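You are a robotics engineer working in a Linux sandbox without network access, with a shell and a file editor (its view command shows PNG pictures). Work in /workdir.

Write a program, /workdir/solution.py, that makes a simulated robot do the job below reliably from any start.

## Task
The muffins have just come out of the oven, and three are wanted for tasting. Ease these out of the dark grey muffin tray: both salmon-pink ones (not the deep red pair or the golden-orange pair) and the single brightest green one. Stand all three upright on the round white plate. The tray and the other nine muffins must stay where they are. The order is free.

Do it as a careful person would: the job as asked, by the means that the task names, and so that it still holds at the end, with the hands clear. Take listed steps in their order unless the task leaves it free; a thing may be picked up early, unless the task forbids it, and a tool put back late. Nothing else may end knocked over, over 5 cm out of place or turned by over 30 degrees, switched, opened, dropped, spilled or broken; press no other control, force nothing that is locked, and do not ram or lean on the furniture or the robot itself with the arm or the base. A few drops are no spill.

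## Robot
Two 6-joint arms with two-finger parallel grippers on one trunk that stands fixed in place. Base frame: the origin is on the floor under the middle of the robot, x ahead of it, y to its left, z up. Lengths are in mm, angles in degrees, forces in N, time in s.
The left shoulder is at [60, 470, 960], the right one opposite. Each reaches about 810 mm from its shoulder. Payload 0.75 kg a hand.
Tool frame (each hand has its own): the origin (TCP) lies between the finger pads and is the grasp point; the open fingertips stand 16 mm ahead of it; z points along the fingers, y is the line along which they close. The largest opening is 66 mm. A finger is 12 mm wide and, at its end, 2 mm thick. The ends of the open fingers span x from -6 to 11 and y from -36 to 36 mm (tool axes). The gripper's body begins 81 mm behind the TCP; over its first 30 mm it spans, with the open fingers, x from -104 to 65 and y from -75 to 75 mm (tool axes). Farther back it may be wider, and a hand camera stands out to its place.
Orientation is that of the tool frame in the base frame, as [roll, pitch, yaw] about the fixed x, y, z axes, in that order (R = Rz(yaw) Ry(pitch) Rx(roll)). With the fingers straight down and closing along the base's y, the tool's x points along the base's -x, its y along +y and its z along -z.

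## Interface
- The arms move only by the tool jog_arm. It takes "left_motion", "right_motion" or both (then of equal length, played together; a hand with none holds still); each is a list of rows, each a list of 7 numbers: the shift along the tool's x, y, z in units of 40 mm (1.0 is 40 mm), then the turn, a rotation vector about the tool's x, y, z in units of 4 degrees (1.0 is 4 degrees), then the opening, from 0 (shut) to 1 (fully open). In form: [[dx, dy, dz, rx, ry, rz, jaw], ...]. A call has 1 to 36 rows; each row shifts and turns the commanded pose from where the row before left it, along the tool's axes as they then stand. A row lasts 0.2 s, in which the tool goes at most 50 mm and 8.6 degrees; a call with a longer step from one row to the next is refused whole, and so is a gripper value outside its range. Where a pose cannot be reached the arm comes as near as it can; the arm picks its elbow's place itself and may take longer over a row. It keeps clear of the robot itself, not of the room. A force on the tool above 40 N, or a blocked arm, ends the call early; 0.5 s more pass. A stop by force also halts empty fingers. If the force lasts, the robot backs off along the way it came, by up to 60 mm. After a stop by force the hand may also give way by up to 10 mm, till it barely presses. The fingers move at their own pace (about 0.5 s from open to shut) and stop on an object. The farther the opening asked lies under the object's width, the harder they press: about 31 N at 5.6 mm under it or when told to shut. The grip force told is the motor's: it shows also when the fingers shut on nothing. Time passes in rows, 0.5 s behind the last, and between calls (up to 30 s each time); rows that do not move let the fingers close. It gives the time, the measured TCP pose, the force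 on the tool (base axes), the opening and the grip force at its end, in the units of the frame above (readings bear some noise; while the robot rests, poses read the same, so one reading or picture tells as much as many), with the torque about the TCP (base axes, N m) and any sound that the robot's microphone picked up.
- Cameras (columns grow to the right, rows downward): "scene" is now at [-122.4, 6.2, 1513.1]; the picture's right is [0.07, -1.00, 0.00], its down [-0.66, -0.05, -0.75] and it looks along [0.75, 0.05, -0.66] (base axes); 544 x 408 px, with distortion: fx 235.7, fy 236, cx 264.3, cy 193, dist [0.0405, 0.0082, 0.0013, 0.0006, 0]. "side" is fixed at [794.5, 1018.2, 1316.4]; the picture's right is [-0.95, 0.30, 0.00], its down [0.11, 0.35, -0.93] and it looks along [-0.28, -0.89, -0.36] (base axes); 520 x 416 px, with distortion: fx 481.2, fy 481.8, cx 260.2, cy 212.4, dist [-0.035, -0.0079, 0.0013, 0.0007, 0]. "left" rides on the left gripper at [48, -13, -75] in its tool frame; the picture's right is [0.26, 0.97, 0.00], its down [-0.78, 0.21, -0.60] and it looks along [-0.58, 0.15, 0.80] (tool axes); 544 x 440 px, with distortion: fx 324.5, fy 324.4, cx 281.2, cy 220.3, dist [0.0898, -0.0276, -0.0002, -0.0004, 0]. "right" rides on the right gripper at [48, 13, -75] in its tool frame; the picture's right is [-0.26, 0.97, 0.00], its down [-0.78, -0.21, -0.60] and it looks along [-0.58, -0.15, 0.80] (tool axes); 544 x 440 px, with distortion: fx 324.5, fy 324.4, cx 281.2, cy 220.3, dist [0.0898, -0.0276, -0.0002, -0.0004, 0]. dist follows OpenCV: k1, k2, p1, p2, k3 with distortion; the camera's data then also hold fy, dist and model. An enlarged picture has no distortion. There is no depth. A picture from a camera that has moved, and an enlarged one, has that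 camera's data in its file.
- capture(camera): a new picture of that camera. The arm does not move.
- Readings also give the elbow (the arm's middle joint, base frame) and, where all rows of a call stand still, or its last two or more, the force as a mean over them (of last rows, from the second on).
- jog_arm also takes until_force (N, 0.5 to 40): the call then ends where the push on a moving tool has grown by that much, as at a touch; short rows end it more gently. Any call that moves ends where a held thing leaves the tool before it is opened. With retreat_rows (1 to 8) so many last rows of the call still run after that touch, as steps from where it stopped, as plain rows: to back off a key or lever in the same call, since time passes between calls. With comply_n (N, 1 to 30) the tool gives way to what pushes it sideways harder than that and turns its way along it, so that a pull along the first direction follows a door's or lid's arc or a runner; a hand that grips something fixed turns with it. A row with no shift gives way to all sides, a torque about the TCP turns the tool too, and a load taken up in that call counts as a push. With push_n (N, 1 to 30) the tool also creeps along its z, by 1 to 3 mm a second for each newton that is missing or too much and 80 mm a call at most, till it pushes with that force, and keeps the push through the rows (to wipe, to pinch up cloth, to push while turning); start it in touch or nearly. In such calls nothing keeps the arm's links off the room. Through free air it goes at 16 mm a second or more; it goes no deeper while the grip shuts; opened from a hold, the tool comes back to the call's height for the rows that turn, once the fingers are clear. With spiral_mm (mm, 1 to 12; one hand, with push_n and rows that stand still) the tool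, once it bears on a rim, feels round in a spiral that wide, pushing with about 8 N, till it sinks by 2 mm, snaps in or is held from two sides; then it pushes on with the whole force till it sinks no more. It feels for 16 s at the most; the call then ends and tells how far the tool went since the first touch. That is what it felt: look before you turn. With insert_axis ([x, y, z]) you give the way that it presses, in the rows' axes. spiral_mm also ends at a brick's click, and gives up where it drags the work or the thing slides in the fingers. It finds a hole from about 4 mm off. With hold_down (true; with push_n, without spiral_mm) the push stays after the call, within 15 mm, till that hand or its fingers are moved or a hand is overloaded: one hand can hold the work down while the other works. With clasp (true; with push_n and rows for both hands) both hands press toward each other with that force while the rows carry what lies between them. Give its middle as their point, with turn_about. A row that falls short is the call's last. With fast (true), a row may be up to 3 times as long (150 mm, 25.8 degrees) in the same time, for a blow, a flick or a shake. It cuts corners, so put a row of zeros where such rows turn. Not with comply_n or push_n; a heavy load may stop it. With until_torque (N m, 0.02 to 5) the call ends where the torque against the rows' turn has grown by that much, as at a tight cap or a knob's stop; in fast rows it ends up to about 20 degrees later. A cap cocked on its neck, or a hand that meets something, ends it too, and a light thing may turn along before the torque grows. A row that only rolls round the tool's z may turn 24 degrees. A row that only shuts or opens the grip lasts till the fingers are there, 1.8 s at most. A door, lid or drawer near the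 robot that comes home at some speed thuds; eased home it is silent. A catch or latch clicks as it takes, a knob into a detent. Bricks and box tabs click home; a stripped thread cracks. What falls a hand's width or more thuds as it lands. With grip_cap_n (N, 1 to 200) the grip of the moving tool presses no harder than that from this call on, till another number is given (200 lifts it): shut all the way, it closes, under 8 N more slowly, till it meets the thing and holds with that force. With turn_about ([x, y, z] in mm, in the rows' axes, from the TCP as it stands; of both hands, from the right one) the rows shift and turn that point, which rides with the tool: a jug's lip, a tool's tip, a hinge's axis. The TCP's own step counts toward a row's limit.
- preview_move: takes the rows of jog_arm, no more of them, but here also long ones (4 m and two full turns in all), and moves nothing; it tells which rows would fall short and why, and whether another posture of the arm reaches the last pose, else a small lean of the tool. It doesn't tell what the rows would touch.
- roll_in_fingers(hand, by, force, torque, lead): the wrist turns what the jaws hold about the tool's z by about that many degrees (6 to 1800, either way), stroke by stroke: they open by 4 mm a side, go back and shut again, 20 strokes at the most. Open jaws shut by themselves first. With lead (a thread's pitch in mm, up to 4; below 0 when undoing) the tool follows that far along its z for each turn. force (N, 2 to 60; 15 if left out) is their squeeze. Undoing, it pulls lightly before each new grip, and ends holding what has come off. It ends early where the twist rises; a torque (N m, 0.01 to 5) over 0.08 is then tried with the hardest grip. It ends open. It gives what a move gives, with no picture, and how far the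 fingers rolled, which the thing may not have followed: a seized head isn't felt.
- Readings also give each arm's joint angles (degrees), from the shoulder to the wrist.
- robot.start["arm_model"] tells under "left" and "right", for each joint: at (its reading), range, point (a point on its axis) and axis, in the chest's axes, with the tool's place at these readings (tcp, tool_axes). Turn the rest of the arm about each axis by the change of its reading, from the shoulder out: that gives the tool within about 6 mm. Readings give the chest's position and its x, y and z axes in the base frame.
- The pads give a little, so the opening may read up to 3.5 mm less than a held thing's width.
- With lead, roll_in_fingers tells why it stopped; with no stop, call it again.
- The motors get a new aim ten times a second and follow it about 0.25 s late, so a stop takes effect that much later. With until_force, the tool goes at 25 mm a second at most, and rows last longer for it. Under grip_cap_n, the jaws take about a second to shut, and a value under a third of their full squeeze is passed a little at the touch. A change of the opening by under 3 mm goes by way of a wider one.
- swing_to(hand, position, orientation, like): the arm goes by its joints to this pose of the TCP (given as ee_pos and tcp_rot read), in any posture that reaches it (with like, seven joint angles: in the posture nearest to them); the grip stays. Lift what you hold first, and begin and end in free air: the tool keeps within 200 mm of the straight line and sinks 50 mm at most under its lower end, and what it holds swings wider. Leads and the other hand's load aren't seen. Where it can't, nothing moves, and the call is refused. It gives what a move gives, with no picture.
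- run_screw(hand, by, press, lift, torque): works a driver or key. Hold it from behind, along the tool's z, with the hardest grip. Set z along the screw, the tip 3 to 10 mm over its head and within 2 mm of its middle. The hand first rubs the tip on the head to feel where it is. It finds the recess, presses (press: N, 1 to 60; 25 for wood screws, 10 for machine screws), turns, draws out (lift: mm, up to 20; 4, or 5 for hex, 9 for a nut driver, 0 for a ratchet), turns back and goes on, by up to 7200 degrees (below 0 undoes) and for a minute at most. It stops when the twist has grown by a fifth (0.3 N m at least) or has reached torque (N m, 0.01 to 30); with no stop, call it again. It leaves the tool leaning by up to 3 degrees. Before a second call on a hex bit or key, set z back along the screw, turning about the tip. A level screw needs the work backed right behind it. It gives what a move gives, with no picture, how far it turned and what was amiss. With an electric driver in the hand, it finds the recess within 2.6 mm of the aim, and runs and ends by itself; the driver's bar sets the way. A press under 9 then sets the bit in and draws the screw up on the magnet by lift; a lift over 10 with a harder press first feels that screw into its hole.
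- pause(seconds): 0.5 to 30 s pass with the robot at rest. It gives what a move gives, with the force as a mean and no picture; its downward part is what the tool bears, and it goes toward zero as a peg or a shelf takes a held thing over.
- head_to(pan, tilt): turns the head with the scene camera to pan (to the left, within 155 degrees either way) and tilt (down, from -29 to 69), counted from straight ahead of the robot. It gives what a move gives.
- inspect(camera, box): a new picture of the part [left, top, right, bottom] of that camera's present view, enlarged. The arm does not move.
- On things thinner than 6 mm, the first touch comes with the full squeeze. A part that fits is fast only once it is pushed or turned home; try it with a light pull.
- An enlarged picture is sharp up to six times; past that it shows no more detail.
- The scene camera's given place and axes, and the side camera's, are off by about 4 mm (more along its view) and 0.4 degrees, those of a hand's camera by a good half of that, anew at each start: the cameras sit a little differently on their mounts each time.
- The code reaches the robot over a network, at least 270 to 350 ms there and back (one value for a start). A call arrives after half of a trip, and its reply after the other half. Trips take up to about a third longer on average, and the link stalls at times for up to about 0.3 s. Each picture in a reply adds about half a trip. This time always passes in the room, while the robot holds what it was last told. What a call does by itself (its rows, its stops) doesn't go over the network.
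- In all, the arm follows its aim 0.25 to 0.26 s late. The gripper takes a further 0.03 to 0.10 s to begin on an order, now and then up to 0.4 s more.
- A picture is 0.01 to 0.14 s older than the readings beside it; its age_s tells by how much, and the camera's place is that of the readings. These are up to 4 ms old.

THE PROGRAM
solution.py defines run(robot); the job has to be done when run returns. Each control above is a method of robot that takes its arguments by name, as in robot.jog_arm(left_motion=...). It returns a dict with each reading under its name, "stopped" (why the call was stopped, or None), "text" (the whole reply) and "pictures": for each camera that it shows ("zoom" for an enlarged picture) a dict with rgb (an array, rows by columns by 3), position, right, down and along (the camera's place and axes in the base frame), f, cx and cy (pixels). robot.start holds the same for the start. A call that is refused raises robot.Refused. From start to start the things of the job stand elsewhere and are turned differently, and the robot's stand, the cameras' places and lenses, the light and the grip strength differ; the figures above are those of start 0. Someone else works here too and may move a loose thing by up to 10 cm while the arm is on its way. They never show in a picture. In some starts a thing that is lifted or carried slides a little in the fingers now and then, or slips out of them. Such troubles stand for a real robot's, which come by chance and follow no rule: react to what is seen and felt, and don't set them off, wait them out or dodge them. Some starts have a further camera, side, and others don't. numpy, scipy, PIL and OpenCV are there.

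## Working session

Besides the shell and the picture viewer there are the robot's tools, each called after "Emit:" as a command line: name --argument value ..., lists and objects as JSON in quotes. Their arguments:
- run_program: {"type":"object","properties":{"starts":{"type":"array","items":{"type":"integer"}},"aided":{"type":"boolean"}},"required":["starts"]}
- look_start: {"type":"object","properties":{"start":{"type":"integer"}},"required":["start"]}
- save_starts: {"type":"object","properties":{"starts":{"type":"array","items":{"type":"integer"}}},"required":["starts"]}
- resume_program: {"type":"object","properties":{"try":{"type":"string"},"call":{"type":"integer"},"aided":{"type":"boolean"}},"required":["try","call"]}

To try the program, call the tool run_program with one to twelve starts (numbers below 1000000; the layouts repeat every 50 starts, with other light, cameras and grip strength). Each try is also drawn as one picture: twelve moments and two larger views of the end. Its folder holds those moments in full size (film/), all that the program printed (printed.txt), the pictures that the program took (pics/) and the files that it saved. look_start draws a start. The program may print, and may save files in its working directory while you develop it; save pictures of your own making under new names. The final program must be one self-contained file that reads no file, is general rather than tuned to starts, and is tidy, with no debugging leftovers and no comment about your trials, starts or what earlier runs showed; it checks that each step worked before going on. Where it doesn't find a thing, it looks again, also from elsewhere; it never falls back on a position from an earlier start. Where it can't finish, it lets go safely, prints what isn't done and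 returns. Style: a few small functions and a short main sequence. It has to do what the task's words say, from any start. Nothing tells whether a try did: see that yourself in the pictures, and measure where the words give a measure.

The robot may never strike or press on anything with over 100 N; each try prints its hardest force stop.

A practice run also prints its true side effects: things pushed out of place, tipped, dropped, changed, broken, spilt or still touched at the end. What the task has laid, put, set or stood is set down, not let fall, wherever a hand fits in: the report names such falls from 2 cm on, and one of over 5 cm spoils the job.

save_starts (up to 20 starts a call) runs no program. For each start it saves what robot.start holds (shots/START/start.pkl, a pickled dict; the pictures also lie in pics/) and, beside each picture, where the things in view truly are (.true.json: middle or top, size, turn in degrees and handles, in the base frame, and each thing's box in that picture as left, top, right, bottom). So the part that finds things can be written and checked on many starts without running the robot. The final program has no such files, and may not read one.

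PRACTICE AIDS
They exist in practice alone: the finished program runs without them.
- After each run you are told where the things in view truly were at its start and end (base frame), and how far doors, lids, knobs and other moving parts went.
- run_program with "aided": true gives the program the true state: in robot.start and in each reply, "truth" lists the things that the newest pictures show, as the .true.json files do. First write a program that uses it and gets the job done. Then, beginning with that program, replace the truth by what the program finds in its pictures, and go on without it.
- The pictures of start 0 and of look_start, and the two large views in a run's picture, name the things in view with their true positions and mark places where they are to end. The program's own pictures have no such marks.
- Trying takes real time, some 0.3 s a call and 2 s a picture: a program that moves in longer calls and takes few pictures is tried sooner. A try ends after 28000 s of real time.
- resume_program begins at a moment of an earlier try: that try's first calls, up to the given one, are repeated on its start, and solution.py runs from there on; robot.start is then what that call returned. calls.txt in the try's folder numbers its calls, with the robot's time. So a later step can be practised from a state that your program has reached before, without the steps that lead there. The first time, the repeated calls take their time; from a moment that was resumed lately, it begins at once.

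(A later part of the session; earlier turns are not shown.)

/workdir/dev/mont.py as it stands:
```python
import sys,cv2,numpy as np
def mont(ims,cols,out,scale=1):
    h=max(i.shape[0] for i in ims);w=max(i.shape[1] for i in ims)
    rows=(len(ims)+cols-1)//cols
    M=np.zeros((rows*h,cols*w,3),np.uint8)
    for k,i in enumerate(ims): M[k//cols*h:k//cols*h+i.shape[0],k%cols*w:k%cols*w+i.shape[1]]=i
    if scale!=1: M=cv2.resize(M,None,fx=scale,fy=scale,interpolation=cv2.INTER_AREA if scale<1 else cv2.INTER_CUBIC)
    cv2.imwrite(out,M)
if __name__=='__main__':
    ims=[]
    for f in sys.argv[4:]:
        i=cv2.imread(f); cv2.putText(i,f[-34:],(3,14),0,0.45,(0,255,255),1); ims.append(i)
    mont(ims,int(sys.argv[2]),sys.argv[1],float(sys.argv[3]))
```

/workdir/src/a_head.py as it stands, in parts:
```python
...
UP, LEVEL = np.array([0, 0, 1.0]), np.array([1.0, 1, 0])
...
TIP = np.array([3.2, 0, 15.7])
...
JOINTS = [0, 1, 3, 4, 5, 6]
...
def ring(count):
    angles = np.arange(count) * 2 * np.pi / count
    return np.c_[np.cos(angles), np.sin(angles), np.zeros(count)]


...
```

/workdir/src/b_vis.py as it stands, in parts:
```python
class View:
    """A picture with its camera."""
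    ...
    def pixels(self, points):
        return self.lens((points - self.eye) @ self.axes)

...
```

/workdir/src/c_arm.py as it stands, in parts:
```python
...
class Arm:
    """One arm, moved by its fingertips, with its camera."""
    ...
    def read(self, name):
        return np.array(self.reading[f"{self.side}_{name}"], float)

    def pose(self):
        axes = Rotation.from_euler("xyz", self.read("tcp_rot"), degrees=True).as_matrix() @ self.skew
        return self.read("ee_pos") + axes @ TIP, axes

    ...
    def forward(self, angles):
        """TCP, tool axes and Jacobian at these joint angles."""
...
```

```bash
cd /workdir && cut -c1-210 runs/010_start7/notes.txt | head -120 && python3 dev/show.py 6 0.6 010_start7:4..33
```

```text
  move r [ 320.0 -470.0 1149.9] err [-1.0  0.5  0.8] F [10.3 -0.6  9.6] w 66.2 g 0.1 skew [ 0.0  0.0  0.0] t 1.1 
  move r [ 320.0 -469.9 1149.9] err [ 0.4 -0.0  0.4] F [ 1.2  1.7  7.3] w 66.2 g 0.1 skew [ 0.0  0.0  0.0] t 2.1 
  move r [ 190.0 -694.9 1149.9] err [ 2.8  0.9 -2.2] F [-3.9  7.8 -8.0] w 66.2 g 0.1 skew [ 0.0  0.0  0.0] t 5.2 
  move l [  312.7   409.1  1149.9] err [-0.2  0.4  1.4] F [ 8.9 -3.5  8.0] w 65.7 g 0.1 skew [ 0.0  0.0  0.0] t 7.1 
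  move l [  320.0   470.1  1149.9] err [-2.3 -0.5  2.5] F [-8.7 -0.5 -9.6] w 65.7 g 0.0 skew [ 0.0  0.0  0.0] t 8.5 
  move l [  190.0   695.1  1149.9] err [ 0.1  0.1 -0.3] F [-3.7 -7.9 -8.9] w 65.7 g 0.0 skew [ 0.0  0.0  0.0] t 11.7 
  [0] capture scene  p[580.0, 505.0, 930.0]^948.0 plate[441.0, 132.0, 946.0] p[578.0, 587.0, 932.0]^950.0 b[661.0, 590.0, 932.0]^950.0
  [1] inspect scene  p[580.0, 505.0, 930.0]^948.0 plate[441.0, 132.0, 946.0] p[578.0, 587.0, 932.0]^950.0 b[661.0, 590.0, 932.0]^950.0
  [2] capture scene  p[580.0, 505.0, 930.0]^948.0 plate[441.0, 132.0, 946.0] p[578.0, 587.0, 932.0]^950.0 b[661.0, 590.0, 932.0]^950.0
  [3] inspect scene  p[580.0, 505.0, 930.0]^948.0 plate[441.0, 132.0, 946.0] p[578.0, 587.0, 932.0]^950.0 b[661.0, 590.0, 932.0]^950.0
survey [ 657.6  594.7  947.8] [ 441.7  136.3  969.6] [0, 1] 5
  move l [  340.0   470.1  1129.9] err [-1.5  4.5 -0.3] F [-9.9 -0.2 -8.1] w 65.7 g 0.1 skew [ 0.0  0.0  0.0] t 19.7 
  move l [  336.3   228.5  1109.6] err [ 0.4  1.1 -2.5] F [-8.9  7.8 -7.5] w 65.7 g 0.1 skew [ 0.0  0.0  0.0] t 22.6 
  [4] capture left  p[580.0, 505.0, 930.0]^948.0 plate[441.0, 132.0, 946.0] p[578.0, 587.0, 932.0]^950.0 b[661.0, 590.0, 932.0]^950.0
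cam [ 0.4 -0.9 -1.8]
  [5] capture left  p[580.0, 505.0, 930.0]^948.0 plate[441.0, 132.0, 946.0] p[578.0, 587.0, 932.0]^950.0 b[661.0, 590.0, 932.0]^950.0
plate [ 442.5  130.3  956.8] 120 120
MUFFIN 0 tilt 10
  move l [  518.3   503.0  1057.8] err [ 2.0 -5.3 -2.3] F [-16.7  -0.7  -8.4] w 65.7 g 0.1 skew [ 4.8 -1.4 -1.0] t 27.4 
  move l [  518.3   503.0  1027.8] err [ 1.6 -0.3 -6.6] F [ 21.1   0.2   5.1] w 65.7 g 0.0 skew [ 4.8 -1.4 -1.0] t 28.7 
  [6] capture left  p[580.0, 505.0, 930.0]^948.0 plate[441.0, 132.0, 946.0] p[578.0, 587.0, 932.0]^950.0 b[661.0, 590.0, 932.0]^950.0
tray [ 580.7  497.2  938.2] [-0.3  0.1 -0.0] good [35, 30, 13, 0, 42, 40, 16, 0, 42, 42, 35, 7] 0.94 hue [ 0.2 -1.0  nan  nan  9.3  5.6  nan  nan  0.6  3.8 23.5  nan]
   off [-60.4   8.6  83.0] [ 0.4  1.4 -2.0]
  move l [ 575.1  497.0  968.2] err [ 2.0  1.1  4.0] F [-17.6   1.2  -3.3] w 65.7 g 0.1 skew [ 4.9 -0.9  1.3] t 31.9 
  [7] capture left  p[580.0, 505.0, 930.0]^948.0 plate[441.0, 132.0, 946.0] p[578.0, 587.0, 932.0]^950.0 b[661.0, 590.0, 932.0]^950.0
tray [ 580.9  501.5  938.3] [-0.2  0.1  0.0] good [31, 17, 1, 0, 41, 18, 0, 0, 42, 39, 13, 0] 0.85 hue [-0.6 -0.3  nan  nan 10.1  6.8  nan  nan  1.8  3.3 30.7  nan]
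   off [-3.9 -3.4 33.9] [-0.1  0.0  0.7]
  move l [ 578.0  501.4  953.3] err [ 2.5  0.0  3.1] F [ 1.9 -0.7  5.5] w 65.7 g 0.1 skew [ 5.0 -0.2  1.0] t 33.6 
  [8] capture left  p[580.0, 505.0, 930.0]^948.0 plate[441.0, 132.0, 946.0] p[578.0, 587.0, 932.0]^950.0 b[661.0, 590.0, 932.0]^950.0
tray [ 580.4  502.4  937.4] [-0.1  0.0 -0.0] good [33, 11, 0, 0, 36, 20, 0, 0, 39, 36, 13, 0] 0.81 hue [-1.4  nan  nan  nan 10.7  5.2  nan  nan  2.0  3.9 25.9  nan]
   off [ 0.1 -0.9 19.0] [ 0.1 -0.2  0.6]
  move l [ 578.7  502.3  946.4] err [-0.2  0.3  0.2] F [ 3.4 -0.1  5.6] w 65.7 g 0.0 skew [ 4.8  0.2  0.7] t 35.4 
  [9] capture left  p[580.0, 505.0, 930.0]^948.0 plate[441.0, 132.0, 946.0] p[578.0, 587.0, 932.0]^950.0 b[661.0, 590.0, 932.0]^950.0
tray [ 580.4  502.2  937.1] [ 0.1  0.3 -0.1] good [32, 1, 0, 0, 37, 23, 0, 0, 35, 35, 15, 0] 0.78 hue [-1.3  nan  nan  nan 10.8  5.7  nan  nan  3.2  3.9 28.2  nan]
   off [-1.9  0.2  9.5] [-0.2  0.3  0.3]
  move l [ 579.8  502.4  941.1] err [-0.0  0.8  0.8] F [  6.7   0.9  10.7] w 65.7 g 0.0 skew [ 4.7  0.3  0.6] t 36.9 
  [10] capture left  p[580.0, 505.0, 930.0]^948.0 plate[441.0, 132.0, 946.0] p[578.0, 587.0, 932.0]^950.0 b[661.0, 590.0, 932.0]^950.0
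tray [ 580.6  502.8  937.2] [-0.0 -0.1 -0.2] good [28, 6, 0, 0, 36, 20, 0, 0, 36, 34, 16, 0] 0.78 hue [-1.8  nan  nan  nan 10.4  6.3  nan  nan  3.8  4.0 27.2  nan]
   off [-0.8  0.6  4.7] [ 0.1 -0.3  0.3]
  [11] inspect side  p[580.0, 505.0, 930.0]^948.0 plate[441.0, 132.0, 946.0] p[578.0, 587.0, 932.0]^950.0 b[661.0, 590.0, 932.0]^950.0
  move l [ 581.9  502.8  929.2] err [  0.2   1.5  12.3] F [-6.5 -1.6 17.6] w 58.0 g 0.0 skew [ 4.6  0.2  0.3] t 39.8 
  grip [ 582.5  506.4  941.7] F [-3.8 -0.2 18.6] w 49.8 g 2.5 skew [ 4.6  0.2  0.3] t 41.2 
   hold [ 2.2  3.6  4.5]
  [12] capture left  p[582.0, 505.0, 931.0]^948.0 plate[441.0, 132.0, 946.0] p[579.0, 585.0, 932.0]^950.0 b[662.0, 589.0, 932.0]^950.0
  [13] inspect side  p[582.0, 505.0, 931.0]^948.0 plate[441.0, 132.0, 946.0] p[579.0, 585.0, 932.0]^950.0 b[662.0, 589.0, 932.0]^950.0
  move l [ 582.5  506.4  976.7] err [  0.0  -2.7 -10.4] F [-6.9  0.3 -7.5] w 49.3 g 0.1 skew [ 4.6  0.2  0.3] t 44.2 
  move l [  580.5   502.7  1002.2] err [-0.4 -0.9 -6.3] F [-4.3  0.2 -7.8] w 49.3 g 0.1 skew [ 4.6  0.2  0.3] t 45.9 
  [14] capture left  p[583.0, 504.0, 931.0]^948.0 plate[441.0, 132.0, 946.0] p[579.0, 585.0, 932.0]^950.0 b[662.0, 589.0, 932.0]^950.0
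  [15] inspect side  p[583.0, 504.0, 931.0]^948.0 plate[441.0, 132.0, 946.0] p[579.0, 585.0, 932.0]^950.0 b[662.0, 589.0, 932.0]^950.0
  move l [  578.2   507.3  1012.8] err [ 0.3 -1.9 -3.8] F [ 0.6  0.4 -8.5] w 49.3 g 0.0 skew [ 4.6  0.2  0.3] t 48.0 
  move l [  390.2   176.8  1011.8] err [ 0.4  1.3  2.5] F [-10.1  10.7  -6.0] w 49.3 g 0.1 skew [ 4.6  0.2  0.3] t 52.1 
  [16] capture left  p[583.0, 504.0, 931.0]^948.0 plate[441.0, 132.0, 946.0] p[579.0, 585.0, 932.0]^950.0 b[662.0, 589.0, 932.0]^950.0
plate [ 442.1  128.6  957.6] 81 81
  move l [ 433.0   90.4  999.0] err [-1.3 -1.7  0.6] F [-14.6  17.2  -7.1] w 49.3 g 0.0 skew [ 5.3 -1.3  0.1] t 55.0 
  [17] capture left  p[583.0, 504.0, 931.0]^948.0 plate[441.0, 132.0, 946.0] p[579.0, 585.0, 932.0]^950.0 b[662.0, 589.0, 932.0]^950.0
plate [ 446.9  130.0  955.8] 17 17
  move l [ 437.8   91.8  970.2] err [-1.6 -1.6 -0.3] F [ 0.1 -0.9  4.9] w 49.3 g 0.0 skew [ 5.8 -1.3  0.1] t 57.9 
  [18] capture left  p[583.0, 504.0, 931.0]^948.0 plate[441.0, 132.0, 946.0] p[579.0, 585.0, 932.0]^950.0 b[662.0, 589.0, 932.0]^950.0
plate [ 447.8  128.7  955.3] 32 32
  [19] inspect side  p[583.0, 504.0, 931.0]^948.0 plate[441.0, 132.0, 946.0] p[579.0, 585.0, 932.0]^950.0 b[662.0, 589.0, 932.0]^950.0
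  grip [ 436.5   90.7  967.3] F [-3.5  5.0  1.8] w 66.0 g 0.1 skew [ 6.2 -1.5 -0.0] t 60.5 
  move l [  434.1    93.2  1007.0] err [ 0.1 -0.7 -4.9] F [ 1.5 -1.2 -7.7] w 66.0 g 0.2 skew [ 6.2 -1.5 -0.0] t 62.3 
  move l [  342.2   223.0  1095.8] err [ 0.5 -0.6  2.7] F [ 10.8 -10.6   5.6] w 66.0 g 0.1 skew [ 6.2 -1.5 -0.0] t 64.8 
  [20] capture left  p[583.0, 504.0, 931.0]^948.0 plate[441.0, 132.0, 946.0] p[579.0, 585.0, 932.0]^950.0 b[662.0, 589.0, 932.0]^950.0
plate [ 441.1  125.9  958.3] 115 115
  [21] inspect side  p[583.0, 504.0, 931.0]^948.0 plate[441.0, 132.0, 946.0] p[579.0, 585.0, 932.0]^950.0 b[662.0, 589.0, 932.0]^950.0
MUFFIN 1 tilt 10
  move l [  520.7   499.0  1047.2] err [ 0.9  3.7  3.3] F [-17.4  -0.5  -8.9] w 66.0 g 0.0 skew [ 5.1 -1.2  0.2] t 69.5 
  move l [  526.8   573.2  1017.2] err [-0.1  0.6  3.2] F [-6.3 -2.9  1.6] w 66.0 g 0.1 skew [ 5.1 -1.2  0.2] t 71.2 
  [22] capture left  p[583.0, 504.0, 931.0]^948.0 plate[441.0, 132.0, 946.0] p[579.0, 585.0, 932.0]^950.0 b[662.0, 589.0, 932.0]^950.0
tray [ 578.7  578.9  940.1] [-0.1  0.2  1.1] good [39, 29, 2, 0, 40, 42, 23, 0, 42, 34, 38] 0.94 hue [-0.4 -0.8  nan  nan  4.7  1.2  4.0  nan  3.0 19.9 14.1]
   off [-52.0   5.6  80.3] [-0.0  0.4  1.0]
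  move l [ 573.4  577.9  970.1] err [ 2.2  0.2 -0.3] F [-19.0  -2.8  -3.5] w 66.0 g 0.1 skew [ 4.8 -0.7 -0.5] t 74.0 
  [23] capture left  p[583.0, 504.0, 931.0]^948.0 plate[441.0, 132.0, 946.0] p[579.0, 585.0, 932.0]^950.0 b[662.0, 589.0, 932.0]^950.0
tray [ 577.8  582.8  937.6] [-0.1 -0.0  1.2] good [36, 21, 0, 0, 33, 30, 0, 0, 38, 27, 28] 0.82 hue [-0.8  nan  nan  nan  5.7  6.0  nan  nan  3.1 21.7 18.9]
   off [-3.2 -4.0 32.2] [ 0.1  0.0  0.4]
  move l [ 575.2  582.2  952.6] err [ 1.8  0.9  0.2] F [ 1.7 -1.2  6.5] w 66.0 g 0.0 skew [ 4.6 -0.3 -0.8] t 75.8 
  [24] capture left  p[583.0, 504.0, 931.0]^948.0 plate[441.0, 132.0, 946.0] p[579.0, 585.0, 932.0]^950.0 b[662.0, 589.0, 932.0]^950.0
tray [ 578.0  582.0  939.4] [ 0.1 -0.2  1.0] good [37, 1, 0, 0, 36, 25, 5, 0, 33, 31, 26] 0.74 hue [-1.8  nan  nan  nan  6.5  2.3  nan  nan  3.0 27.4 20.1]
   off [-0.9  1.6 13.4] [ 0.4 -0.1  0.8]
  move l [ 576.6  581.5  948.4] err [ 0.3  1.2 -3.0] F [ 2.5  0.9  5.5] w 66.0 g 0.0 skew [ 4.2 -0.2 -1.2] t 77.4 
  [25] capture left  p[583.0, 504.0, 931.0]^948.0 plate[441.0, 132.0, 946.0] p[579.0, 585.0, 932.0]^950.0 b[662.0, 589.0, 932.0]^950.0
tray [ 577.9  582.0  938.7] [ 0.4  0.0  1.1] good [33, 6, 0, 0, 35, 19, 0, 0, 33, 29, 25] 0.73 hue [-2.1  nan  nan  nan  6.0  5.8  nan  nan  3.1 43.6 15.9]
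   off [-1.3  1.0  6.7] [-0.1  0.5 -0.1]
  move l [ 577.6  581.9  942.7] err [-0.2  0.9 -0.3] F [ 19.5   4.6   4.9] w 66.0 g 0.6 skew [ 4.1 -0.0 -1.2] t 79.0 
  [26] capture left  p[583.0, 504.0, 931.0]^948.0 plate[441.0, 132.0, 946.0] p[579.0, 585.0, 932.0]^950.0 b[662.0, 589.0, 932.0]^950.0
tray [ 577.9  581.8  938.8] [ 0.3  0.0  1.0] good [33, 5, 0, 0, 37, 20, 0, 0, 30, 27, 24] 0.72 hue [-2.3  nan  nan  nan  5.7  6.4  nan  nan  4.1 37.6 19.9]
   off [-0.5  1.1  3.6] [-0.0 -0.0 -0.0]
  [27] inspect side  p[583.0, 504.0, 931.0]^948.0 plate[441.0, 132.0, 946.0] p[579.0, 585.0, 932.0]^950.0 b[662.0, 589.0, 932.0]^950.0
  move l [ 579.6  582.1  930.8] err [-0.1  2.0 11.4] F [-2.1  0.9 16.9] w 58.3 g 0.1 skew [ 4.1 -0.2 -1.3] t 81.7 
  grip [ 580.8  582.9  932.8] F [-0.7  0.7  7.3] w 49.1 g 1.8 skew [ 4.1 -0.2 -1.3] t 83.8 
   hold [ 2.7  0.5 -6.0]
  [28] capture left  p[584.0, 503.0, 931.0]^948.0 plate[441.0, 132.0, 946.0] p[580.0, 586.0, 930.0]^949.0 b[662.0, 589.0, 932.0]^950.0
  [29] inspect side  p[584.0, 503.0, 931.0]^948.0 plate[441.0, 132.0, 946.0] p[580.0, 586.0, 930.0]^949.0 b[662.0, 589.0, 932.0]^950.0
  move l [ 580.8  582.9  967.8] err [-0.2 -2.3 -8.4] F [ 0.3  0.3 -9.0] w 48.8 g 1.4 skew [ 4.1 -0.2 -1.3] t 86.8 
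  move l [  578.2   581.8  1003.8] err [-0.3 -1.1 -1.2] F [ 1.7  0.7 -8.4] w 48.8 g 1.2 skew [ 4.1 -0.2 -1.3] t 88.7 
  [30] capture left  p[584.0, 503.0, 931.0]^948.0 plate[441.0, 132.0, 946.0] p[573.0, 582.0, 994.0]^1020.0 b[662.0, 589.0, 932.0]^950.0
  [31] inspect side  p[584.0, 503.0, 931.0]^948.0 plate[441.0, 132.0, 946.0] p[573.0, 582.0, 994.0]^1020.0 b[662.0, 589.0, 932.0]^950.0
  move l [  580.6   502.8  1002.2] err [-0.3  0.5 -0.2] F [ 25.2   1.9   5.9] w 48.8 g 1.4 skew [ 4.1 -0.2 -1.3] t 91.3 
  move l [  389.1   172.8  1013.3] err [-1.3  0.8  4.4] F [-12.3  12.2  -7.2] w 48.8 g 1.0 skew [ 4.1 -0.2 -1.3] t 95.3 
  [32] capture left  p[584.0, 503.0, 931.0]^948.0 plate[441.0, 132.0, 946.0] p[380.0, 174.0, 1012.0]^1038.0 b[662.0, 589.0, 932.0]^950.0
plate [ 444.2  130.8  957.5] 77 77
  move l [ 483.9  147.0  988.5] err [-2.7 -1.3 -2.6] F [-18.0  13.6  -7.1] w 48.8 g 1.4 skew [ 4.9 -1.3 -1.5] t 98.0 
  [33] capture left  p[584.0, 503.0, 931.0]^948.0 plate[441.0, 132.0, 946.0] p[475.0, 148.0, 980.0]^1006.0 b[662.0, 589.0, 932.0]^950.0
plate [ 444.4  132.5  956.8] 12 12
  move l [ 484.1  148.7  960.7] err [-0.3 -1.6  2.9] F [ 13.2 -12.3   8.1] w 49.1 g 1.2 skew [ 5.1 -1.3 -1.6] t 100.6 
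  [34] capture left  p[584.0, 503.0, 931.0]^948.0 plate[441.0, 132.0, 946.0] p[476.0, 150.0, 965.0]^990.0 b[662.0, 589.0, 932.0]^950.0
plate [ 444.5  133.0  957.2] 18 18
  [35] inspect side  p[584.0, 503.0, 931.0]^948.0 plate[441.0, 132.0, 946.0] p[476.0, 150.0, 965.0]^990.0 b[662.0, 589.0, 932.0]^950.0
  grip [ 484.4  148.2  963.2] F [ 3.8 -3.6  1.2] w 66.0 g 0.0 skew [ 5.2 -1.3 -1.6] t 103.0 
  move l [  481.6   150.3  1002.9] err [ 0.8 -0.1 -4.7] F [ 1.8  0.0 -7.6] w 66.0 g 0.0 skew [ 5.2 -1.3 -1.6] t 104.9 
  move l [  340.5   226.4  1096.8] err [ 0.6  0.3  1.8] F [10.8 -9.8  5.5] w 66.0 g 0.1 skew [ 5.2 -1.3 -1.6] t 107.3 
  [36] capture left  p[584.0, 503.0, 931.0]^948.0 plate[441.0, 132.0, 946.0] p[461.0, 164.0, 964.0]^982.0 b[662.0, 589.0, 932.0]^950.0
plate [ 444.1  129.2  958.6] 102 102
  [37] inspect side  p[584.0, 503.0, 931.0]^948.0 plate[441.0, 132.0, 946.0] p[461.0, 164.0, 964.0]^982.0 b[662.0, 589.0, 932.0]^950.0
MUFFIN 5 tilt 18
  move l [  510.6   499.4  1048.8] err [-0.0  0.7 -0.1] F [-16.7  -0.7  -7.3] w 66.0 g 0.1 skew [ 4.7 -1.2 -1.5] t 112.2 
  move l [  602.4   570.5  1018.8] err [-0.4  1.4 -0.3] F [-26.8  -3.8 -10.8] w 66.0 g 0.0 skew [ 4.7 -1.2 -1.5] t 114.1 
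  [38] capture left  p[584.0, 503.0, 931.0]^948.0 plate[441.0, 132.0, 946.0] p[461.0, 164.0, 964.0]^982.0 b[662.0, 589.0, 932.0]^950.0
tray [ 665.2  578.1  938.1] [-0.1 -0.1  0.4] good [33, 7, 19, 39, 22, 7, 9, 42, 32, 14] 0.91 hue [-1.6  nan  nan  5.9  nan  nan  nan  2.7 24.6  nan]
```

View /workdir/dev/m1.png

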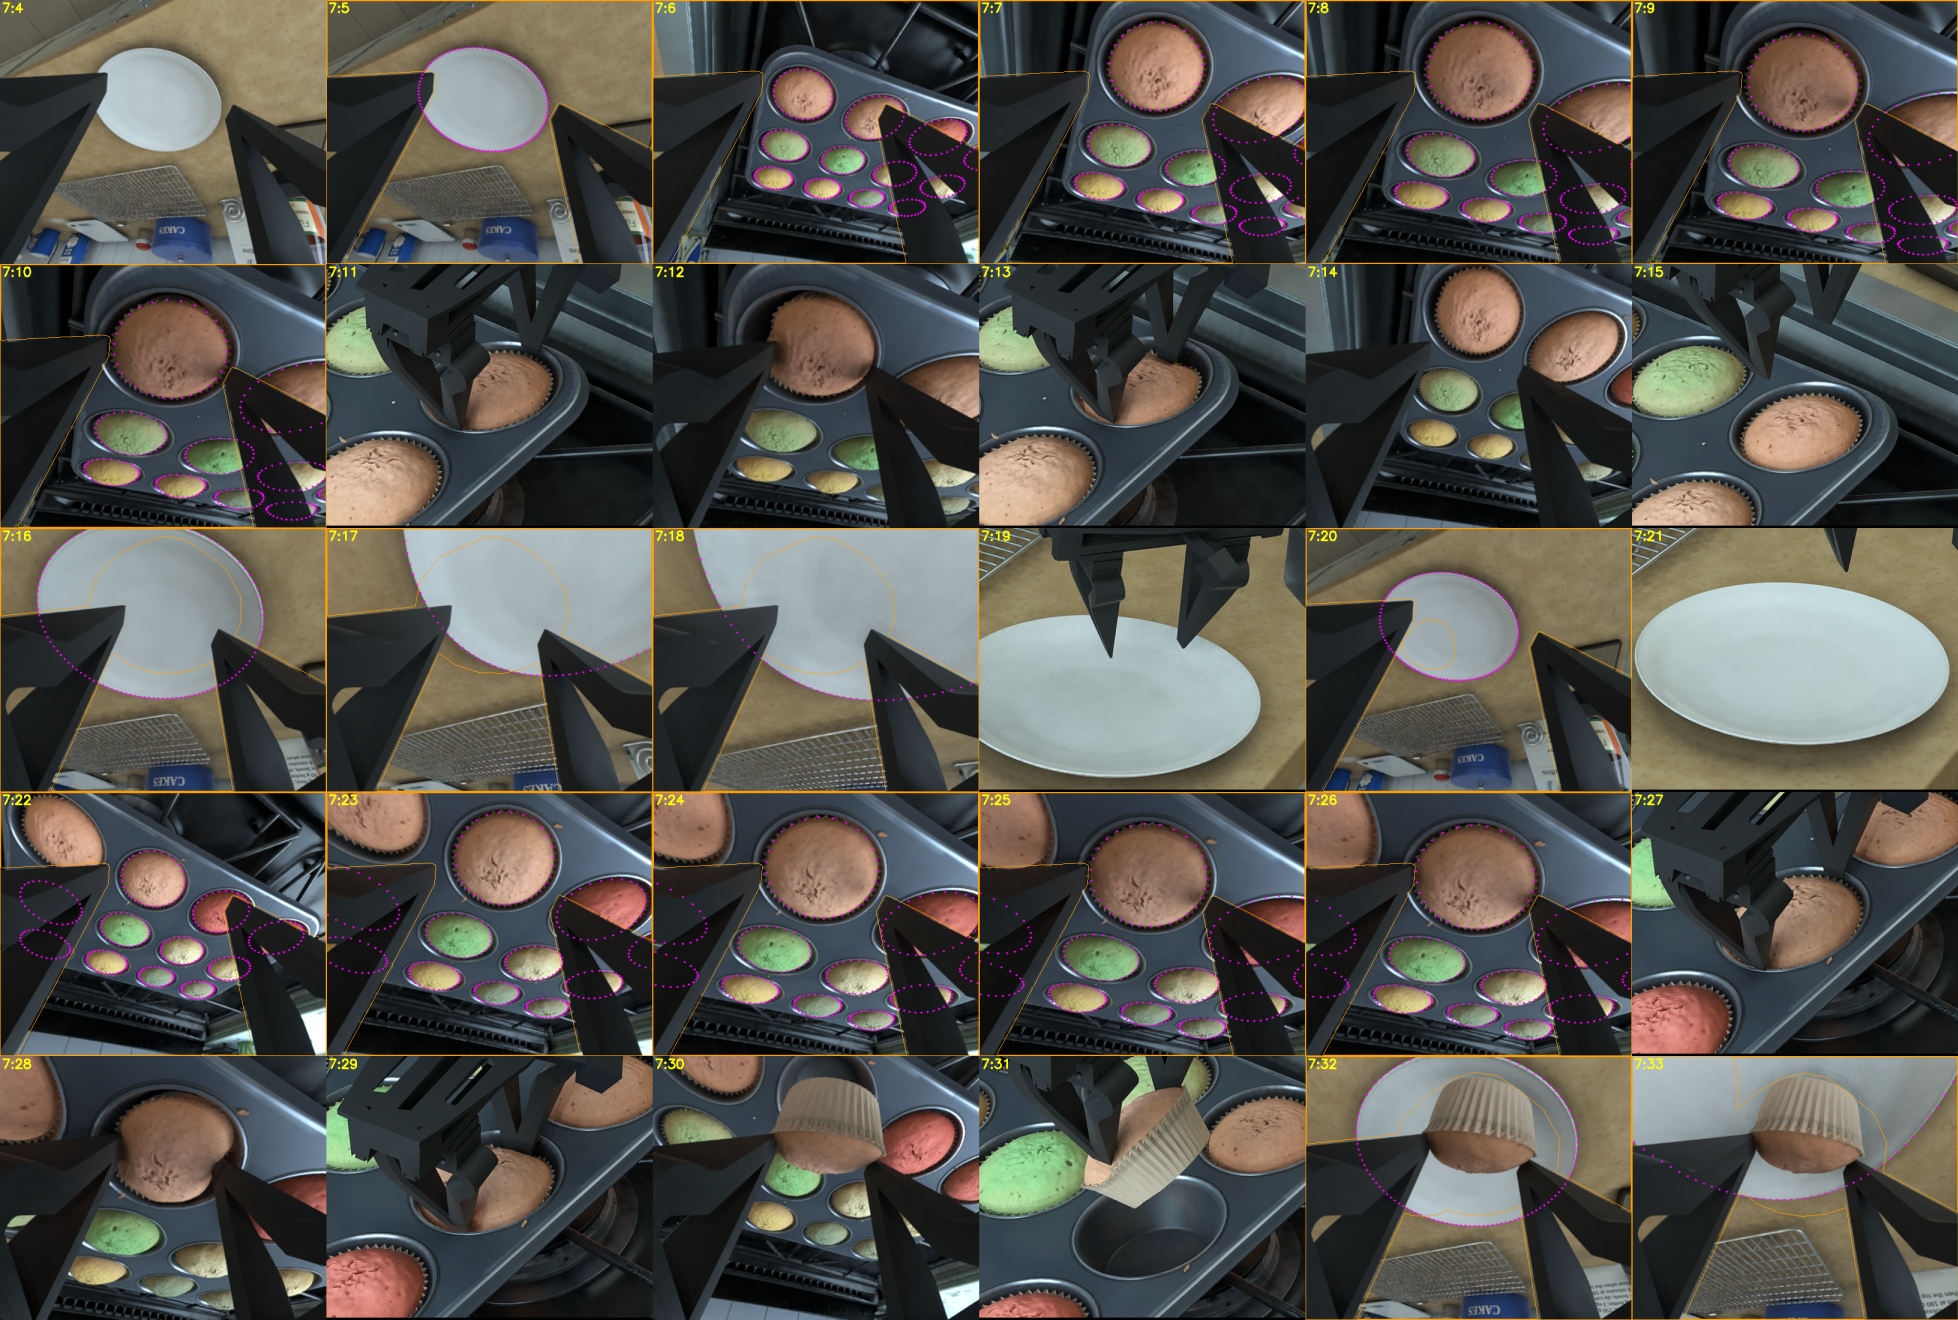

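```bash
cd /workdir && tail -n +120 runs/010_start7/notes.txt | cut -c1-200 | head -20; grep -v '^  \[' runs/010_start0/notes.txt | cut -c1-200 | tail -n +7 | head -40; cat > dev/v2.py <<'E'
import pickle,sys
sys.path.insert(0,'dev')
from mont import mont
exec(open('src/a_head.py').read()+open('src/b_vis.py').read())
log=pickle.load(open('runs/010_start7/log.pkl','rb'))
ims=[]
for i,c in ((10,0),(26,0),(38,None)):
    l=log[i];f=l['fit'];v=View(l['pic']);v.eye,v.axes=f['eye'],f['axes']
    C=f['centres']; c=C[c] if c is not None else 2*C[3]-C[7]
    u=np.arange(-50,50,1/6); G=c+2*UP+np.stack(np.meshgrid(u,u,[0],indexing='ij'),-1)[:,:,0]
    uv=v.pixels(G).astype(np.float32); im=cv2.remap(l['pic']['rgb'][...,::-1].copy(),uv[...,0],uv[...,1],cv2.INTER_CUBIC)
    im=(255*(im/255.)**.6).astype(np.uint8)
    for r in (30,35,40):
        for p in ring(36): cv2.circle(im,(int(300+6*r*p[0]),int(300+6*r*p[1])),1,(0,255,255),-1)
    ims.append(im)
for i in (11,27,31): ims.append((255*(log[i]['pic']['rgb'][...,::-1]/255.)**.6).astype(np.uint8))
mont(ims,3,'dev/m1.png')
E
python3 dev/v2.py
```

```text
tray [ 665.2  578.1  938.1] [-0.1 -0.1  0.4] good [33, 7, 19, 39, 22, 7, 9, 42, 32, 14] 0.91 hue [-1.6  nan  nan  5.9  nan  nan  nan  2.7 24.6  nan]
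   off [-63.3   5.1  80.4] [-1.3  8.8 -4.8]
  move l [ 655.5  576.2  968.1] err [-2.5  1.8 -1.2] F [ 3.3  0.6  6.4] w 66.0 g 0.2 skew [ 5.3 -0.8  3.4] t 117.2 
  [39] capture left  p[584.0, 503.0, 931.0]^948.0 plate[441.0, 132.0, 946.0] p[461.0, 164.0, 964.0]^982.0 b[662.0, 589.0, 932.0]^950.0
tray [ 664.1  583.5  938.3] [-0.1  0.0  0.7] good [0, 0, 18, 38, 10, 0, 0, 37, 27, 6] 0.8 hue [  nan   nan  11.4   4.9   nan   nan   nan   3.2  21.4   nan]
   off [-12.1  -3.6  28.2] [-1.0  1.0  1.1]
  move l [ 659.2  582.6  953.3] err [-1.1 -0.1 -7.0] F [ 6.3  0.5  5.2] w 66.0 g 0.1 skew [ 5.9  0.3  2.3] t 119.0 
  [40] capture left  p[584.0, 503.0, 931.0]^948.0 plate[441.0, 132.0, 946.0] p[461.0, 164.0, 964.0]^982.0 b[662.0, 589.0, 932.0]^950.0
tray [ 655.9  583.3  945.5] [ 0.2 -0.2  0.1] good [0, 0, 8, 32, 6, 0, 0, 33, 26, 4] 0.73 hue [  nan   nan   nan   4.0   nan   nan   nan   1.2  11.1   nan]
   off [ 2.6 -0.9 -1.8] [ 0.1  0.8  0.5]
  move l [ 653.3  582.6  954.5] err [ -0.5   0.3 -12.4] F [ 31.1   4.4   3.8] w 66.0 g 0.1 skew [ 5.7  0.3  2.1] t 120.5 
  [41] capture left  p[584.0, 503.0, 931.0]^948.0 plate[441.0, 132.0, 946.0] p[461.0, 164.0, 964.0]^982.0 b[662.0, 589.0, 932.0]^950.0
tray [ 600.0  585.3  989.0] [-0.7 -0.5  1.5] good [0, 0, 6, 26, 7, 0, 0, 34, 27, 6] 0.68 hue [ 114.3 -153.8    nan -263.6   67.9 -201.4    nan   -6.7  -54.8 -236.0]
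   off [ 66.0 -15.9 -81.9] [-2.5  3.0 -0.3]
  move l [ 598.0  584.5  993.0] err [ 17.5   3.6 -39.5] F [ 23.0   4.2   4.5] w 66.0 g 0.1 skew [ 7.9  2.8  2.0] t 123.6 
  [42] capture left  p[584.0, 503.0, 931.0]^948.0 plate[441.0, 132.0, 946.0] p[461.0, 164.0, 964.0]^982.0 b[662.0, 589.0, 932.0]^950.0
tray [-8887.6  3959.3  5405.4] [ 0.0  0.0  0.0] good [10, 7, 0, 0, 8, 4, 0, 0, 4, 11] 0.19 hue [ nan  nan  nan  nan  nan  nan  nan  nan  nan  nan]
   off [-974345.7  102363.0 -265612.0] [-4.6  3.4  1.7]
side refused 2489548 is not a number from 0 to 520
  move l [-8885.1  3959.8  5397.4] err [ 430115.0  746494.4  514664.3] F [ 3.2  0.6 -7.9] w 58.0 g 0.1 skew [10.7  7.0 -0.8] t 282.0 stopped in row 8 (left hand): the force on the tool passed its limi
survey [ 751.3  544.1  949.0] [539.6 -51.9 967.1] [0, 1] 5
  move l [  340.0   470.1  1129.9] err [-1.0  4.0 -2.6] F [-9.6  0.1 -8.2] w 65.9 g 0.0 skew [ 0.0  0.0  0.0] t 25.6 
  move l [  444.9    51.2  1107.1] err [ 3.4  2.3 -1.9] F [-17.0  18.0 -13.6] w 65.9 g 0.1 skew [ 0.0  0.0  0.0] t 30.1 
cam [-1.3  1.4  2.2]
plate [553.5 -42.8 955.7] 119 119
MUFFIN 0 tilt 45
  move l [  610.9   458.8  1059.0] err [ 6.4 -3.8  2.3] F [-9.7 -0.6 -2.3] w 65.9 g 0.0 skew [-2.7 -1.7  1.3] t 36.0 
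  move l [  610.9   458.8  1029.0] err [ 0.1  2.3  0.7] F [ 2.5 -1.3  5.5] w 65.9 g 0.0 skew [-2.7 -1.7  1.3] t 37.3 
tray [ 680.7  457.4  937.1] [-0.5  0.1 -0.0] good [41, 30, 13, 0, 41, 32, 0, 0, 42, 42, 15, 0] 0.97 hue [ 0.9  nan  1.6  nan -9.1 -9.7  nan  nan -3.4 -4.7  nan  nan]
   off [-69.1   1.9  92.5] [-0.9 34.7 -0.4]
  move l [ 650.2  458.1  967.1] err [ -2.0   0.4 -22.2] F [19.8 -0.1 -1.4] w 65.9 g 0.0 skew [-1.3 -2.0  1.2] t 40.5 
tray [ 685.0  458.3  931.1] [-0.2 -0.1 -0.0] good [33, 7, 0, 0, 26, 12, 0, 0, 33, 25, 0, 0] 0.72 hue [ 1.8  nan  nan  nan -9.5  nan  nan  nan -2.7 -4.2  nan  nan]
   off [-36.6  -0.1  13.8] [ 1.3  3.0 -0.2]
  move l [ 669.7  458.5  946.1] err [-0.3 -1.3  3.3] F [-15.9  -1.7   0.6] w 65.9 g 0.0 skew [-2.2 -1.7  2.2] t 42.4 
tray [ 684.7  456.2  931.1] [-0.2  0.1  0.0] good [33, 14, 0, 0, 24, 9, 1, 0, 29, 21, 0, 0] 0.71 hue [  0.7  -2.2   nan   nan -10.1   nan   nan   nan  -4.1  -4.5   nan   nan]
   off [-15.1   0.6  18.3] [ 0.1 -0.2 -0.0]
  move l [ 675.5  456.5  940.1] err [ 2.0  1.2  0.4] F [-15.5   0.8   1.3] w 65.9 g 0.1 skew [-2.2 -1.5  2.2] t 44.2 
tray [ 686.1  456.2  931.8] [-0.1 -0.0  0.4] good [30, 7, 0, 0, 22, 8, 0, 0, 33, 19, 0, 0] 0.68 hue [ -1.9   nan   nan   nan -10.0   nan   nan   nan  -4.1  -3.8   nan   nan]
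   off [-8.6  1.4  8.7] [ 0.3 -0.4 -0.0]
  move l [ 682.0  456.2  935.8] err [ 0.4  0.4  3.2] F [-15.0  -0.4   3.3] w 65.9 g 0.0 skew [-2.2 -1.5  2.3] t 45.8 
tray [ 686.4  456.1  931.4] [-0.2 -0.0  0.6] good [29, 8, 0, 0, 22, 10, 0, 0, 33, 18, 0, 0] 0.69 hue [ -2.1   nan   nan   nan -10.1   nan   nan   nan  -3.2  -4.3   nan   nan]
   off [-3.8  0.4  7.7] [-0.0 -0.7 -0.1]
  move l [ 694.2  455.9  923.4] err [ 3.9 -2.3  9.6] F [-19.2  -0.1   6.8] w 57.6 g 0.1 skew [-2.1 -1.5  2.5] t 49.0 
  grip [ 698.6  453.8  928.7] F [-14.1   0.4   4.0] w 47.8 g 0.1 skew [-2.1 -1.5  2.5] t 51.4 
   hold [12.4 -2.0 -2.6]
  move l [ 698.6  453.8  963.7] err [ 0.3  0.2 -6.4] F [ 1.9  0.9 -8.9] w 49.0 g 1.3 skew [-2.1 -1.5  2.5] t 54.5 
  move l [ 686.2  456.1  996.4] err [ 0.5 -1.5  2.9] F [ 2.5 -0.6 -9.0] w 49.0 g 1.2 skew [-2.1 -1.5  2.5] t 56.3 
  move l [  670.9   457.6  1014.0] err [-0.5 -0.9  2.8] F [20.1 -1.8  0.3] w 49.0 g 1.0 skew [-2.1 -1.5  2.5] t 58.4 
  move l [  505.0     7.6  1010.7] err [-0.6  1.0  2.0] F [-15.3  16.1  -5.1] w 49.0 g 0.9 skew [-2.1 -1.5  2.5] t 63.2 
plate [557.2 -92.7 944.6] 26 26
Traceback (most recent call last):
  File "solution.py", line 463, in run
    try: _run(_D['robot'])
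         ~~~~^^^^^^^^^^^^^
  File "solution.py", line 398, in main
    axes = arm.facing(plate + offset, max(tilt, arm.tilt_for(plate + offset + 20 * UP)))
                                                ~~~~~~~~~~~~^^^^^^^^^^^^^^^^^^^^^^^^^^
  File "solution.py", line 205, in tilt_for
    raise Trouble("out of reach")
<run_path>.Trouble: out of reach
```

View /workdir/dev/m1.png

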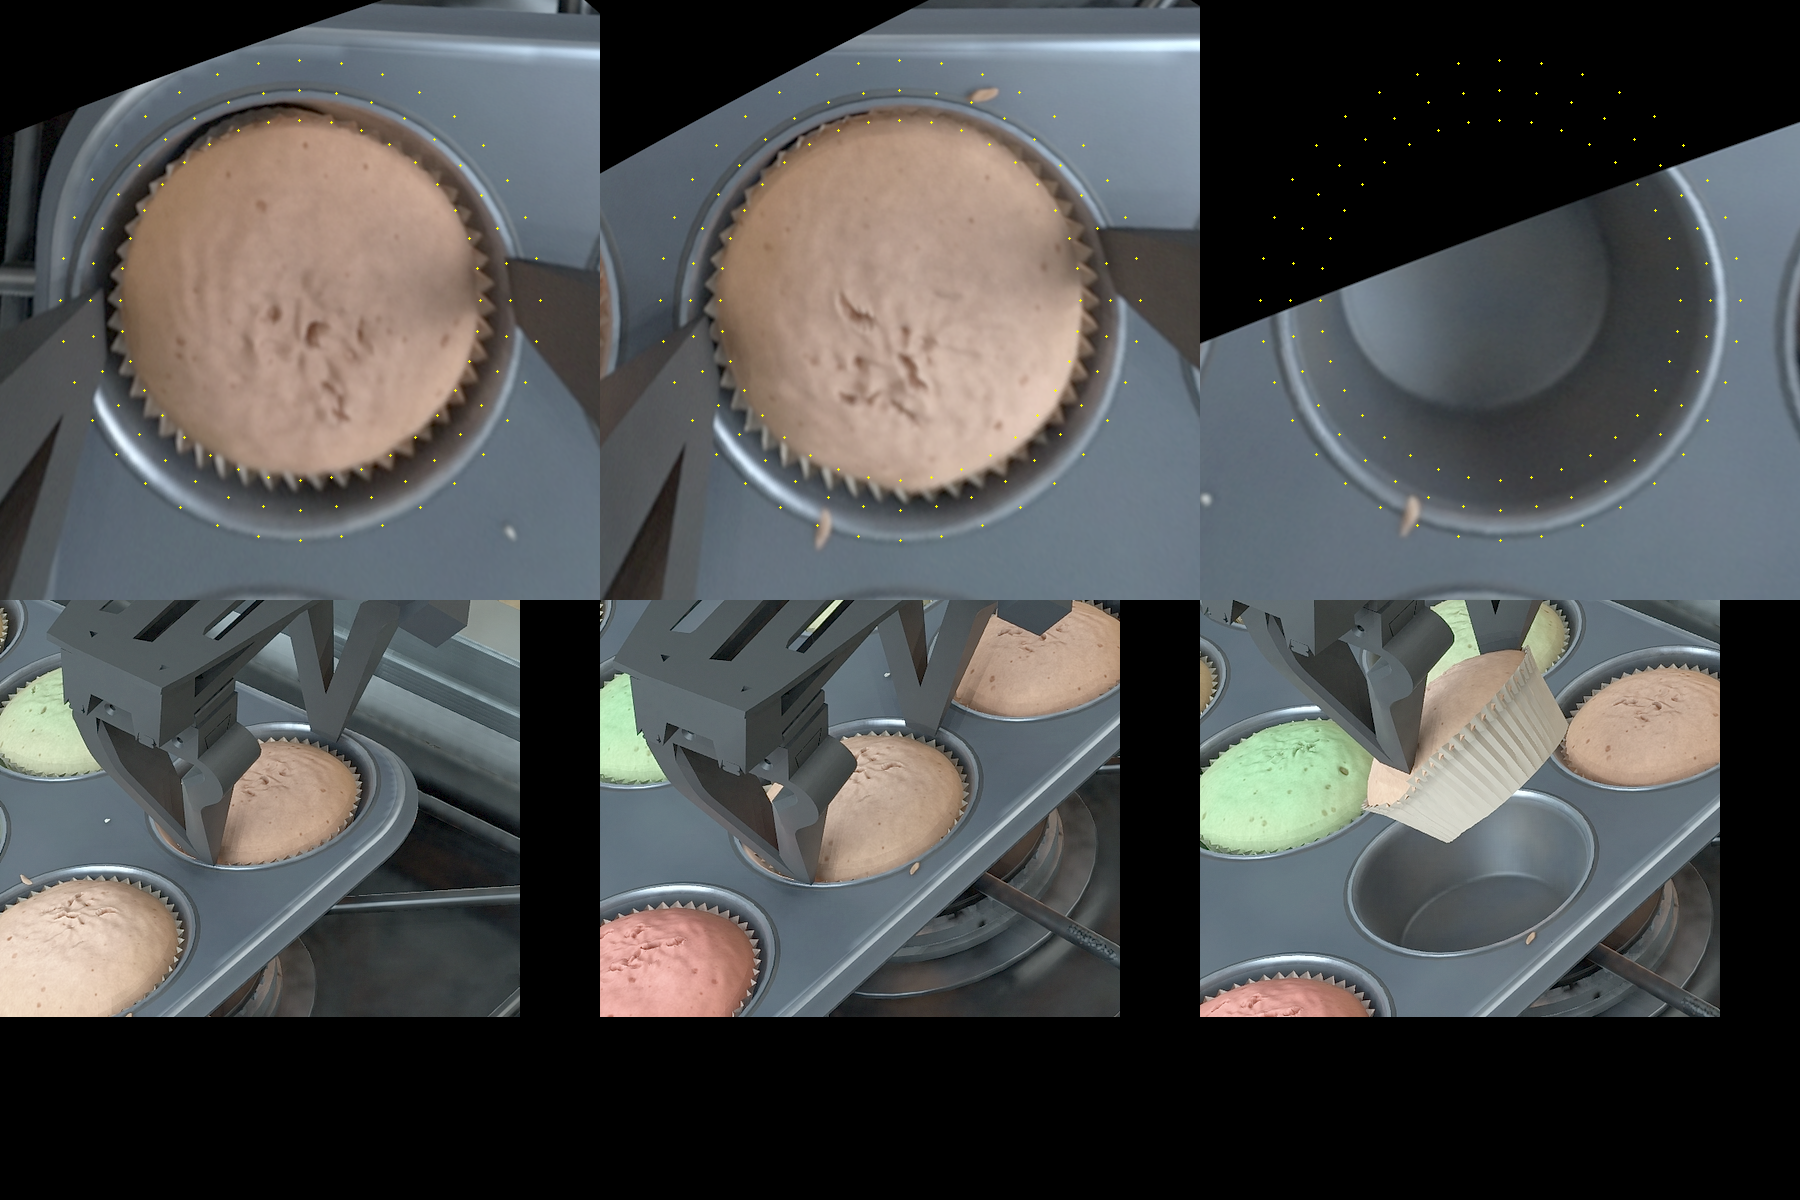

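```bash
cd /workdir && cat > dev/t3.py <<'E'
import pickle,sys,types
exec(open('src/a_head.py').read()+open('src/b_vis.py').read()+open('src/c_arm.py').read())
np.set_printoptions(precision=2,suppress=True,linewidth=200,floatmode='fixed',sign=' ')
st=pickle.load(open('shots/0/start.pkl','rb'))
a=Arm(types.SimpleNamespace(start=st),'left')
print(a.model)
log=pickle.load(open('runs/010_start0/log.pkl','rb'))
for i,l in enumerate(log):
    if l['cam']!='left': continue
    a.reading=l['reading']; q=a.read('joint angles')[JOINTS]; tcp,tool,J=a.forward(q)
    tip,ax=a.pose(); v=View(l['pic'])
    tau=J.T@np.r_[a.read('contact_force'),a.read('ft_torque')*5]/1000
    print(i,q,'fk-read',tcp-a.read('ee_pos'),'pic-read',v.eye-tip-ax@(a.camera-TIP),'tau',tau)
E
python3 dev/t3.py; cat runs/010_start0/calls.txt | sed -n 18,24p | cut -c1-900; python3 dev/show.py 4 0.8 010_start0:5..16
```

```text
{'at': [60.97, 24.35, 0.0, 45.79, 0.04, 110.54, 60.95], 'range': [[-175.0, 175.0], [-104.0, 70.0], [0.0, 0.0], [2.0, 178.0], [-175.0, 175.0], [-105.0, 126.0], [-175.0, 175.0]], 'point': [[60.0, 470.0, -48.1], [60.0, 470.0, 0.0], [60.0, 470.0, 0.0], [146.4, 314.4, 248.8], [237.6, 149.9, 316.7], [283.3, 67.7, 350.7], [282.6, 68.7, 245.9]], 'axis': [[0.0, 0.0, -1.0], [0.8744, 0.4853, 0.0], [0.0, 0.0, 0.0], [0.8744, 0.4853, 0.0], [-0.4564, 0.8224, -0.3397], [0.8745, 0.485, -0.0007], [0.0063, -0.01, 0.9999]], 'slides': [False, False, False, False, False, False, False], 'tcp': [282.1, 69.7, 150.9], 'tool_axes': [[-1.0, -0.0002, 0.0055], [-0.0002, 1.0, 0.01], [-0.0055, 0.01, -0.9999]]}
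4 [47.00 31.00 36.20  0.00 88.00 -0.30] fk-read [ 0.27 -0.09  0.52] pic-read [ 0.75 -1.11 -0.12] tau [ 0.04  3.42  6.23 -0.08  5.34  0.00]
5 [47.00 31.00 36.20  0.00 88.00 -0.30] fk-read [ 0.27 -0.09  0.52] pic-read [ 0.75 -1.21 -0.02] tau [ 0.04  3.42  6.23 -0.08  5.34  0.00]
6 [-0.20 39.30 33.50  3.10 98.90  0.60] fk-read [ 0.23  0.16 -0.07] pic-read [ 0.25 -0.30 -1.03] tau [ 0.70 -2.44 -1.63  0.19 -0.27  0.00]
7 [ 0.50 22.50 87.70  3.70 29.80 -2.60] fk-read [-0.10 -0.06 -0.78] pic-read [ 0.69 -0.18 -0.18] tau [-0.15  1.12 -4.15 -0.03 -2.50 -0.04]
8 [ 0.30 24.90 84.60  6.00 27.00 -4.00] fk-read [ 0.36  0.09 -0.26] pic-read [ 0.56  0.04  0.15] tau [ 1.27 -0.10  3.93  0.02  2.55 -0.08]
9 [ 0.30 26.80 83.30  6.00 26.10 -4.00] fk-read [ 0.15 -0.06  0.27] pic-read [ 0.33 -0.12 -0.44] tau [-0.28 -0.27  3.71 -0.02  2.47  0.07]
10 [ 0.30 27.80 82.20  6.60 26.00 -4.10] fk-read [ 0.14  0.04 -0.48] pic-read [ 0.73 -0.26 -0.23] tau [ 0.52 -1.49  2.71 -0.13  2.12 -0.13]
12 [ 0.50 31.50 77.80  6.30 26.70 -3.40] fk-read [-0.06  0.67  0.31] pic-read [ 0.38 -0.27 -0.13] tau [-0.10 -2.54  1.46  0.08  1.19  0.10]
14 [ 0.60 25.70 73.40  4.30 37.30 -1.10] fk-read [ 0.00 -0.23  0.10] pic-read [ 0.44 -0.18  0.24] tau [ 0.30  5.34  3.08  0.05  0.53  0.04]
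16 [45.40 28.40 66.30  3.00 41.90 -0.70] fk-read [ 0.33  0.68 -0.10] pic-read [ 0.67 -0.76 -0.05] tau [-0.11  1.41  5.64 -0.20  3.57 -0.07]
18 37.3 s jog_arm
19 37.6 s capture
20 40.5 s jog_arm
21 40.8 s capture
22 42.4 s jog_arm
23 42.8 s capture
24 44.2 s jog_arm
```

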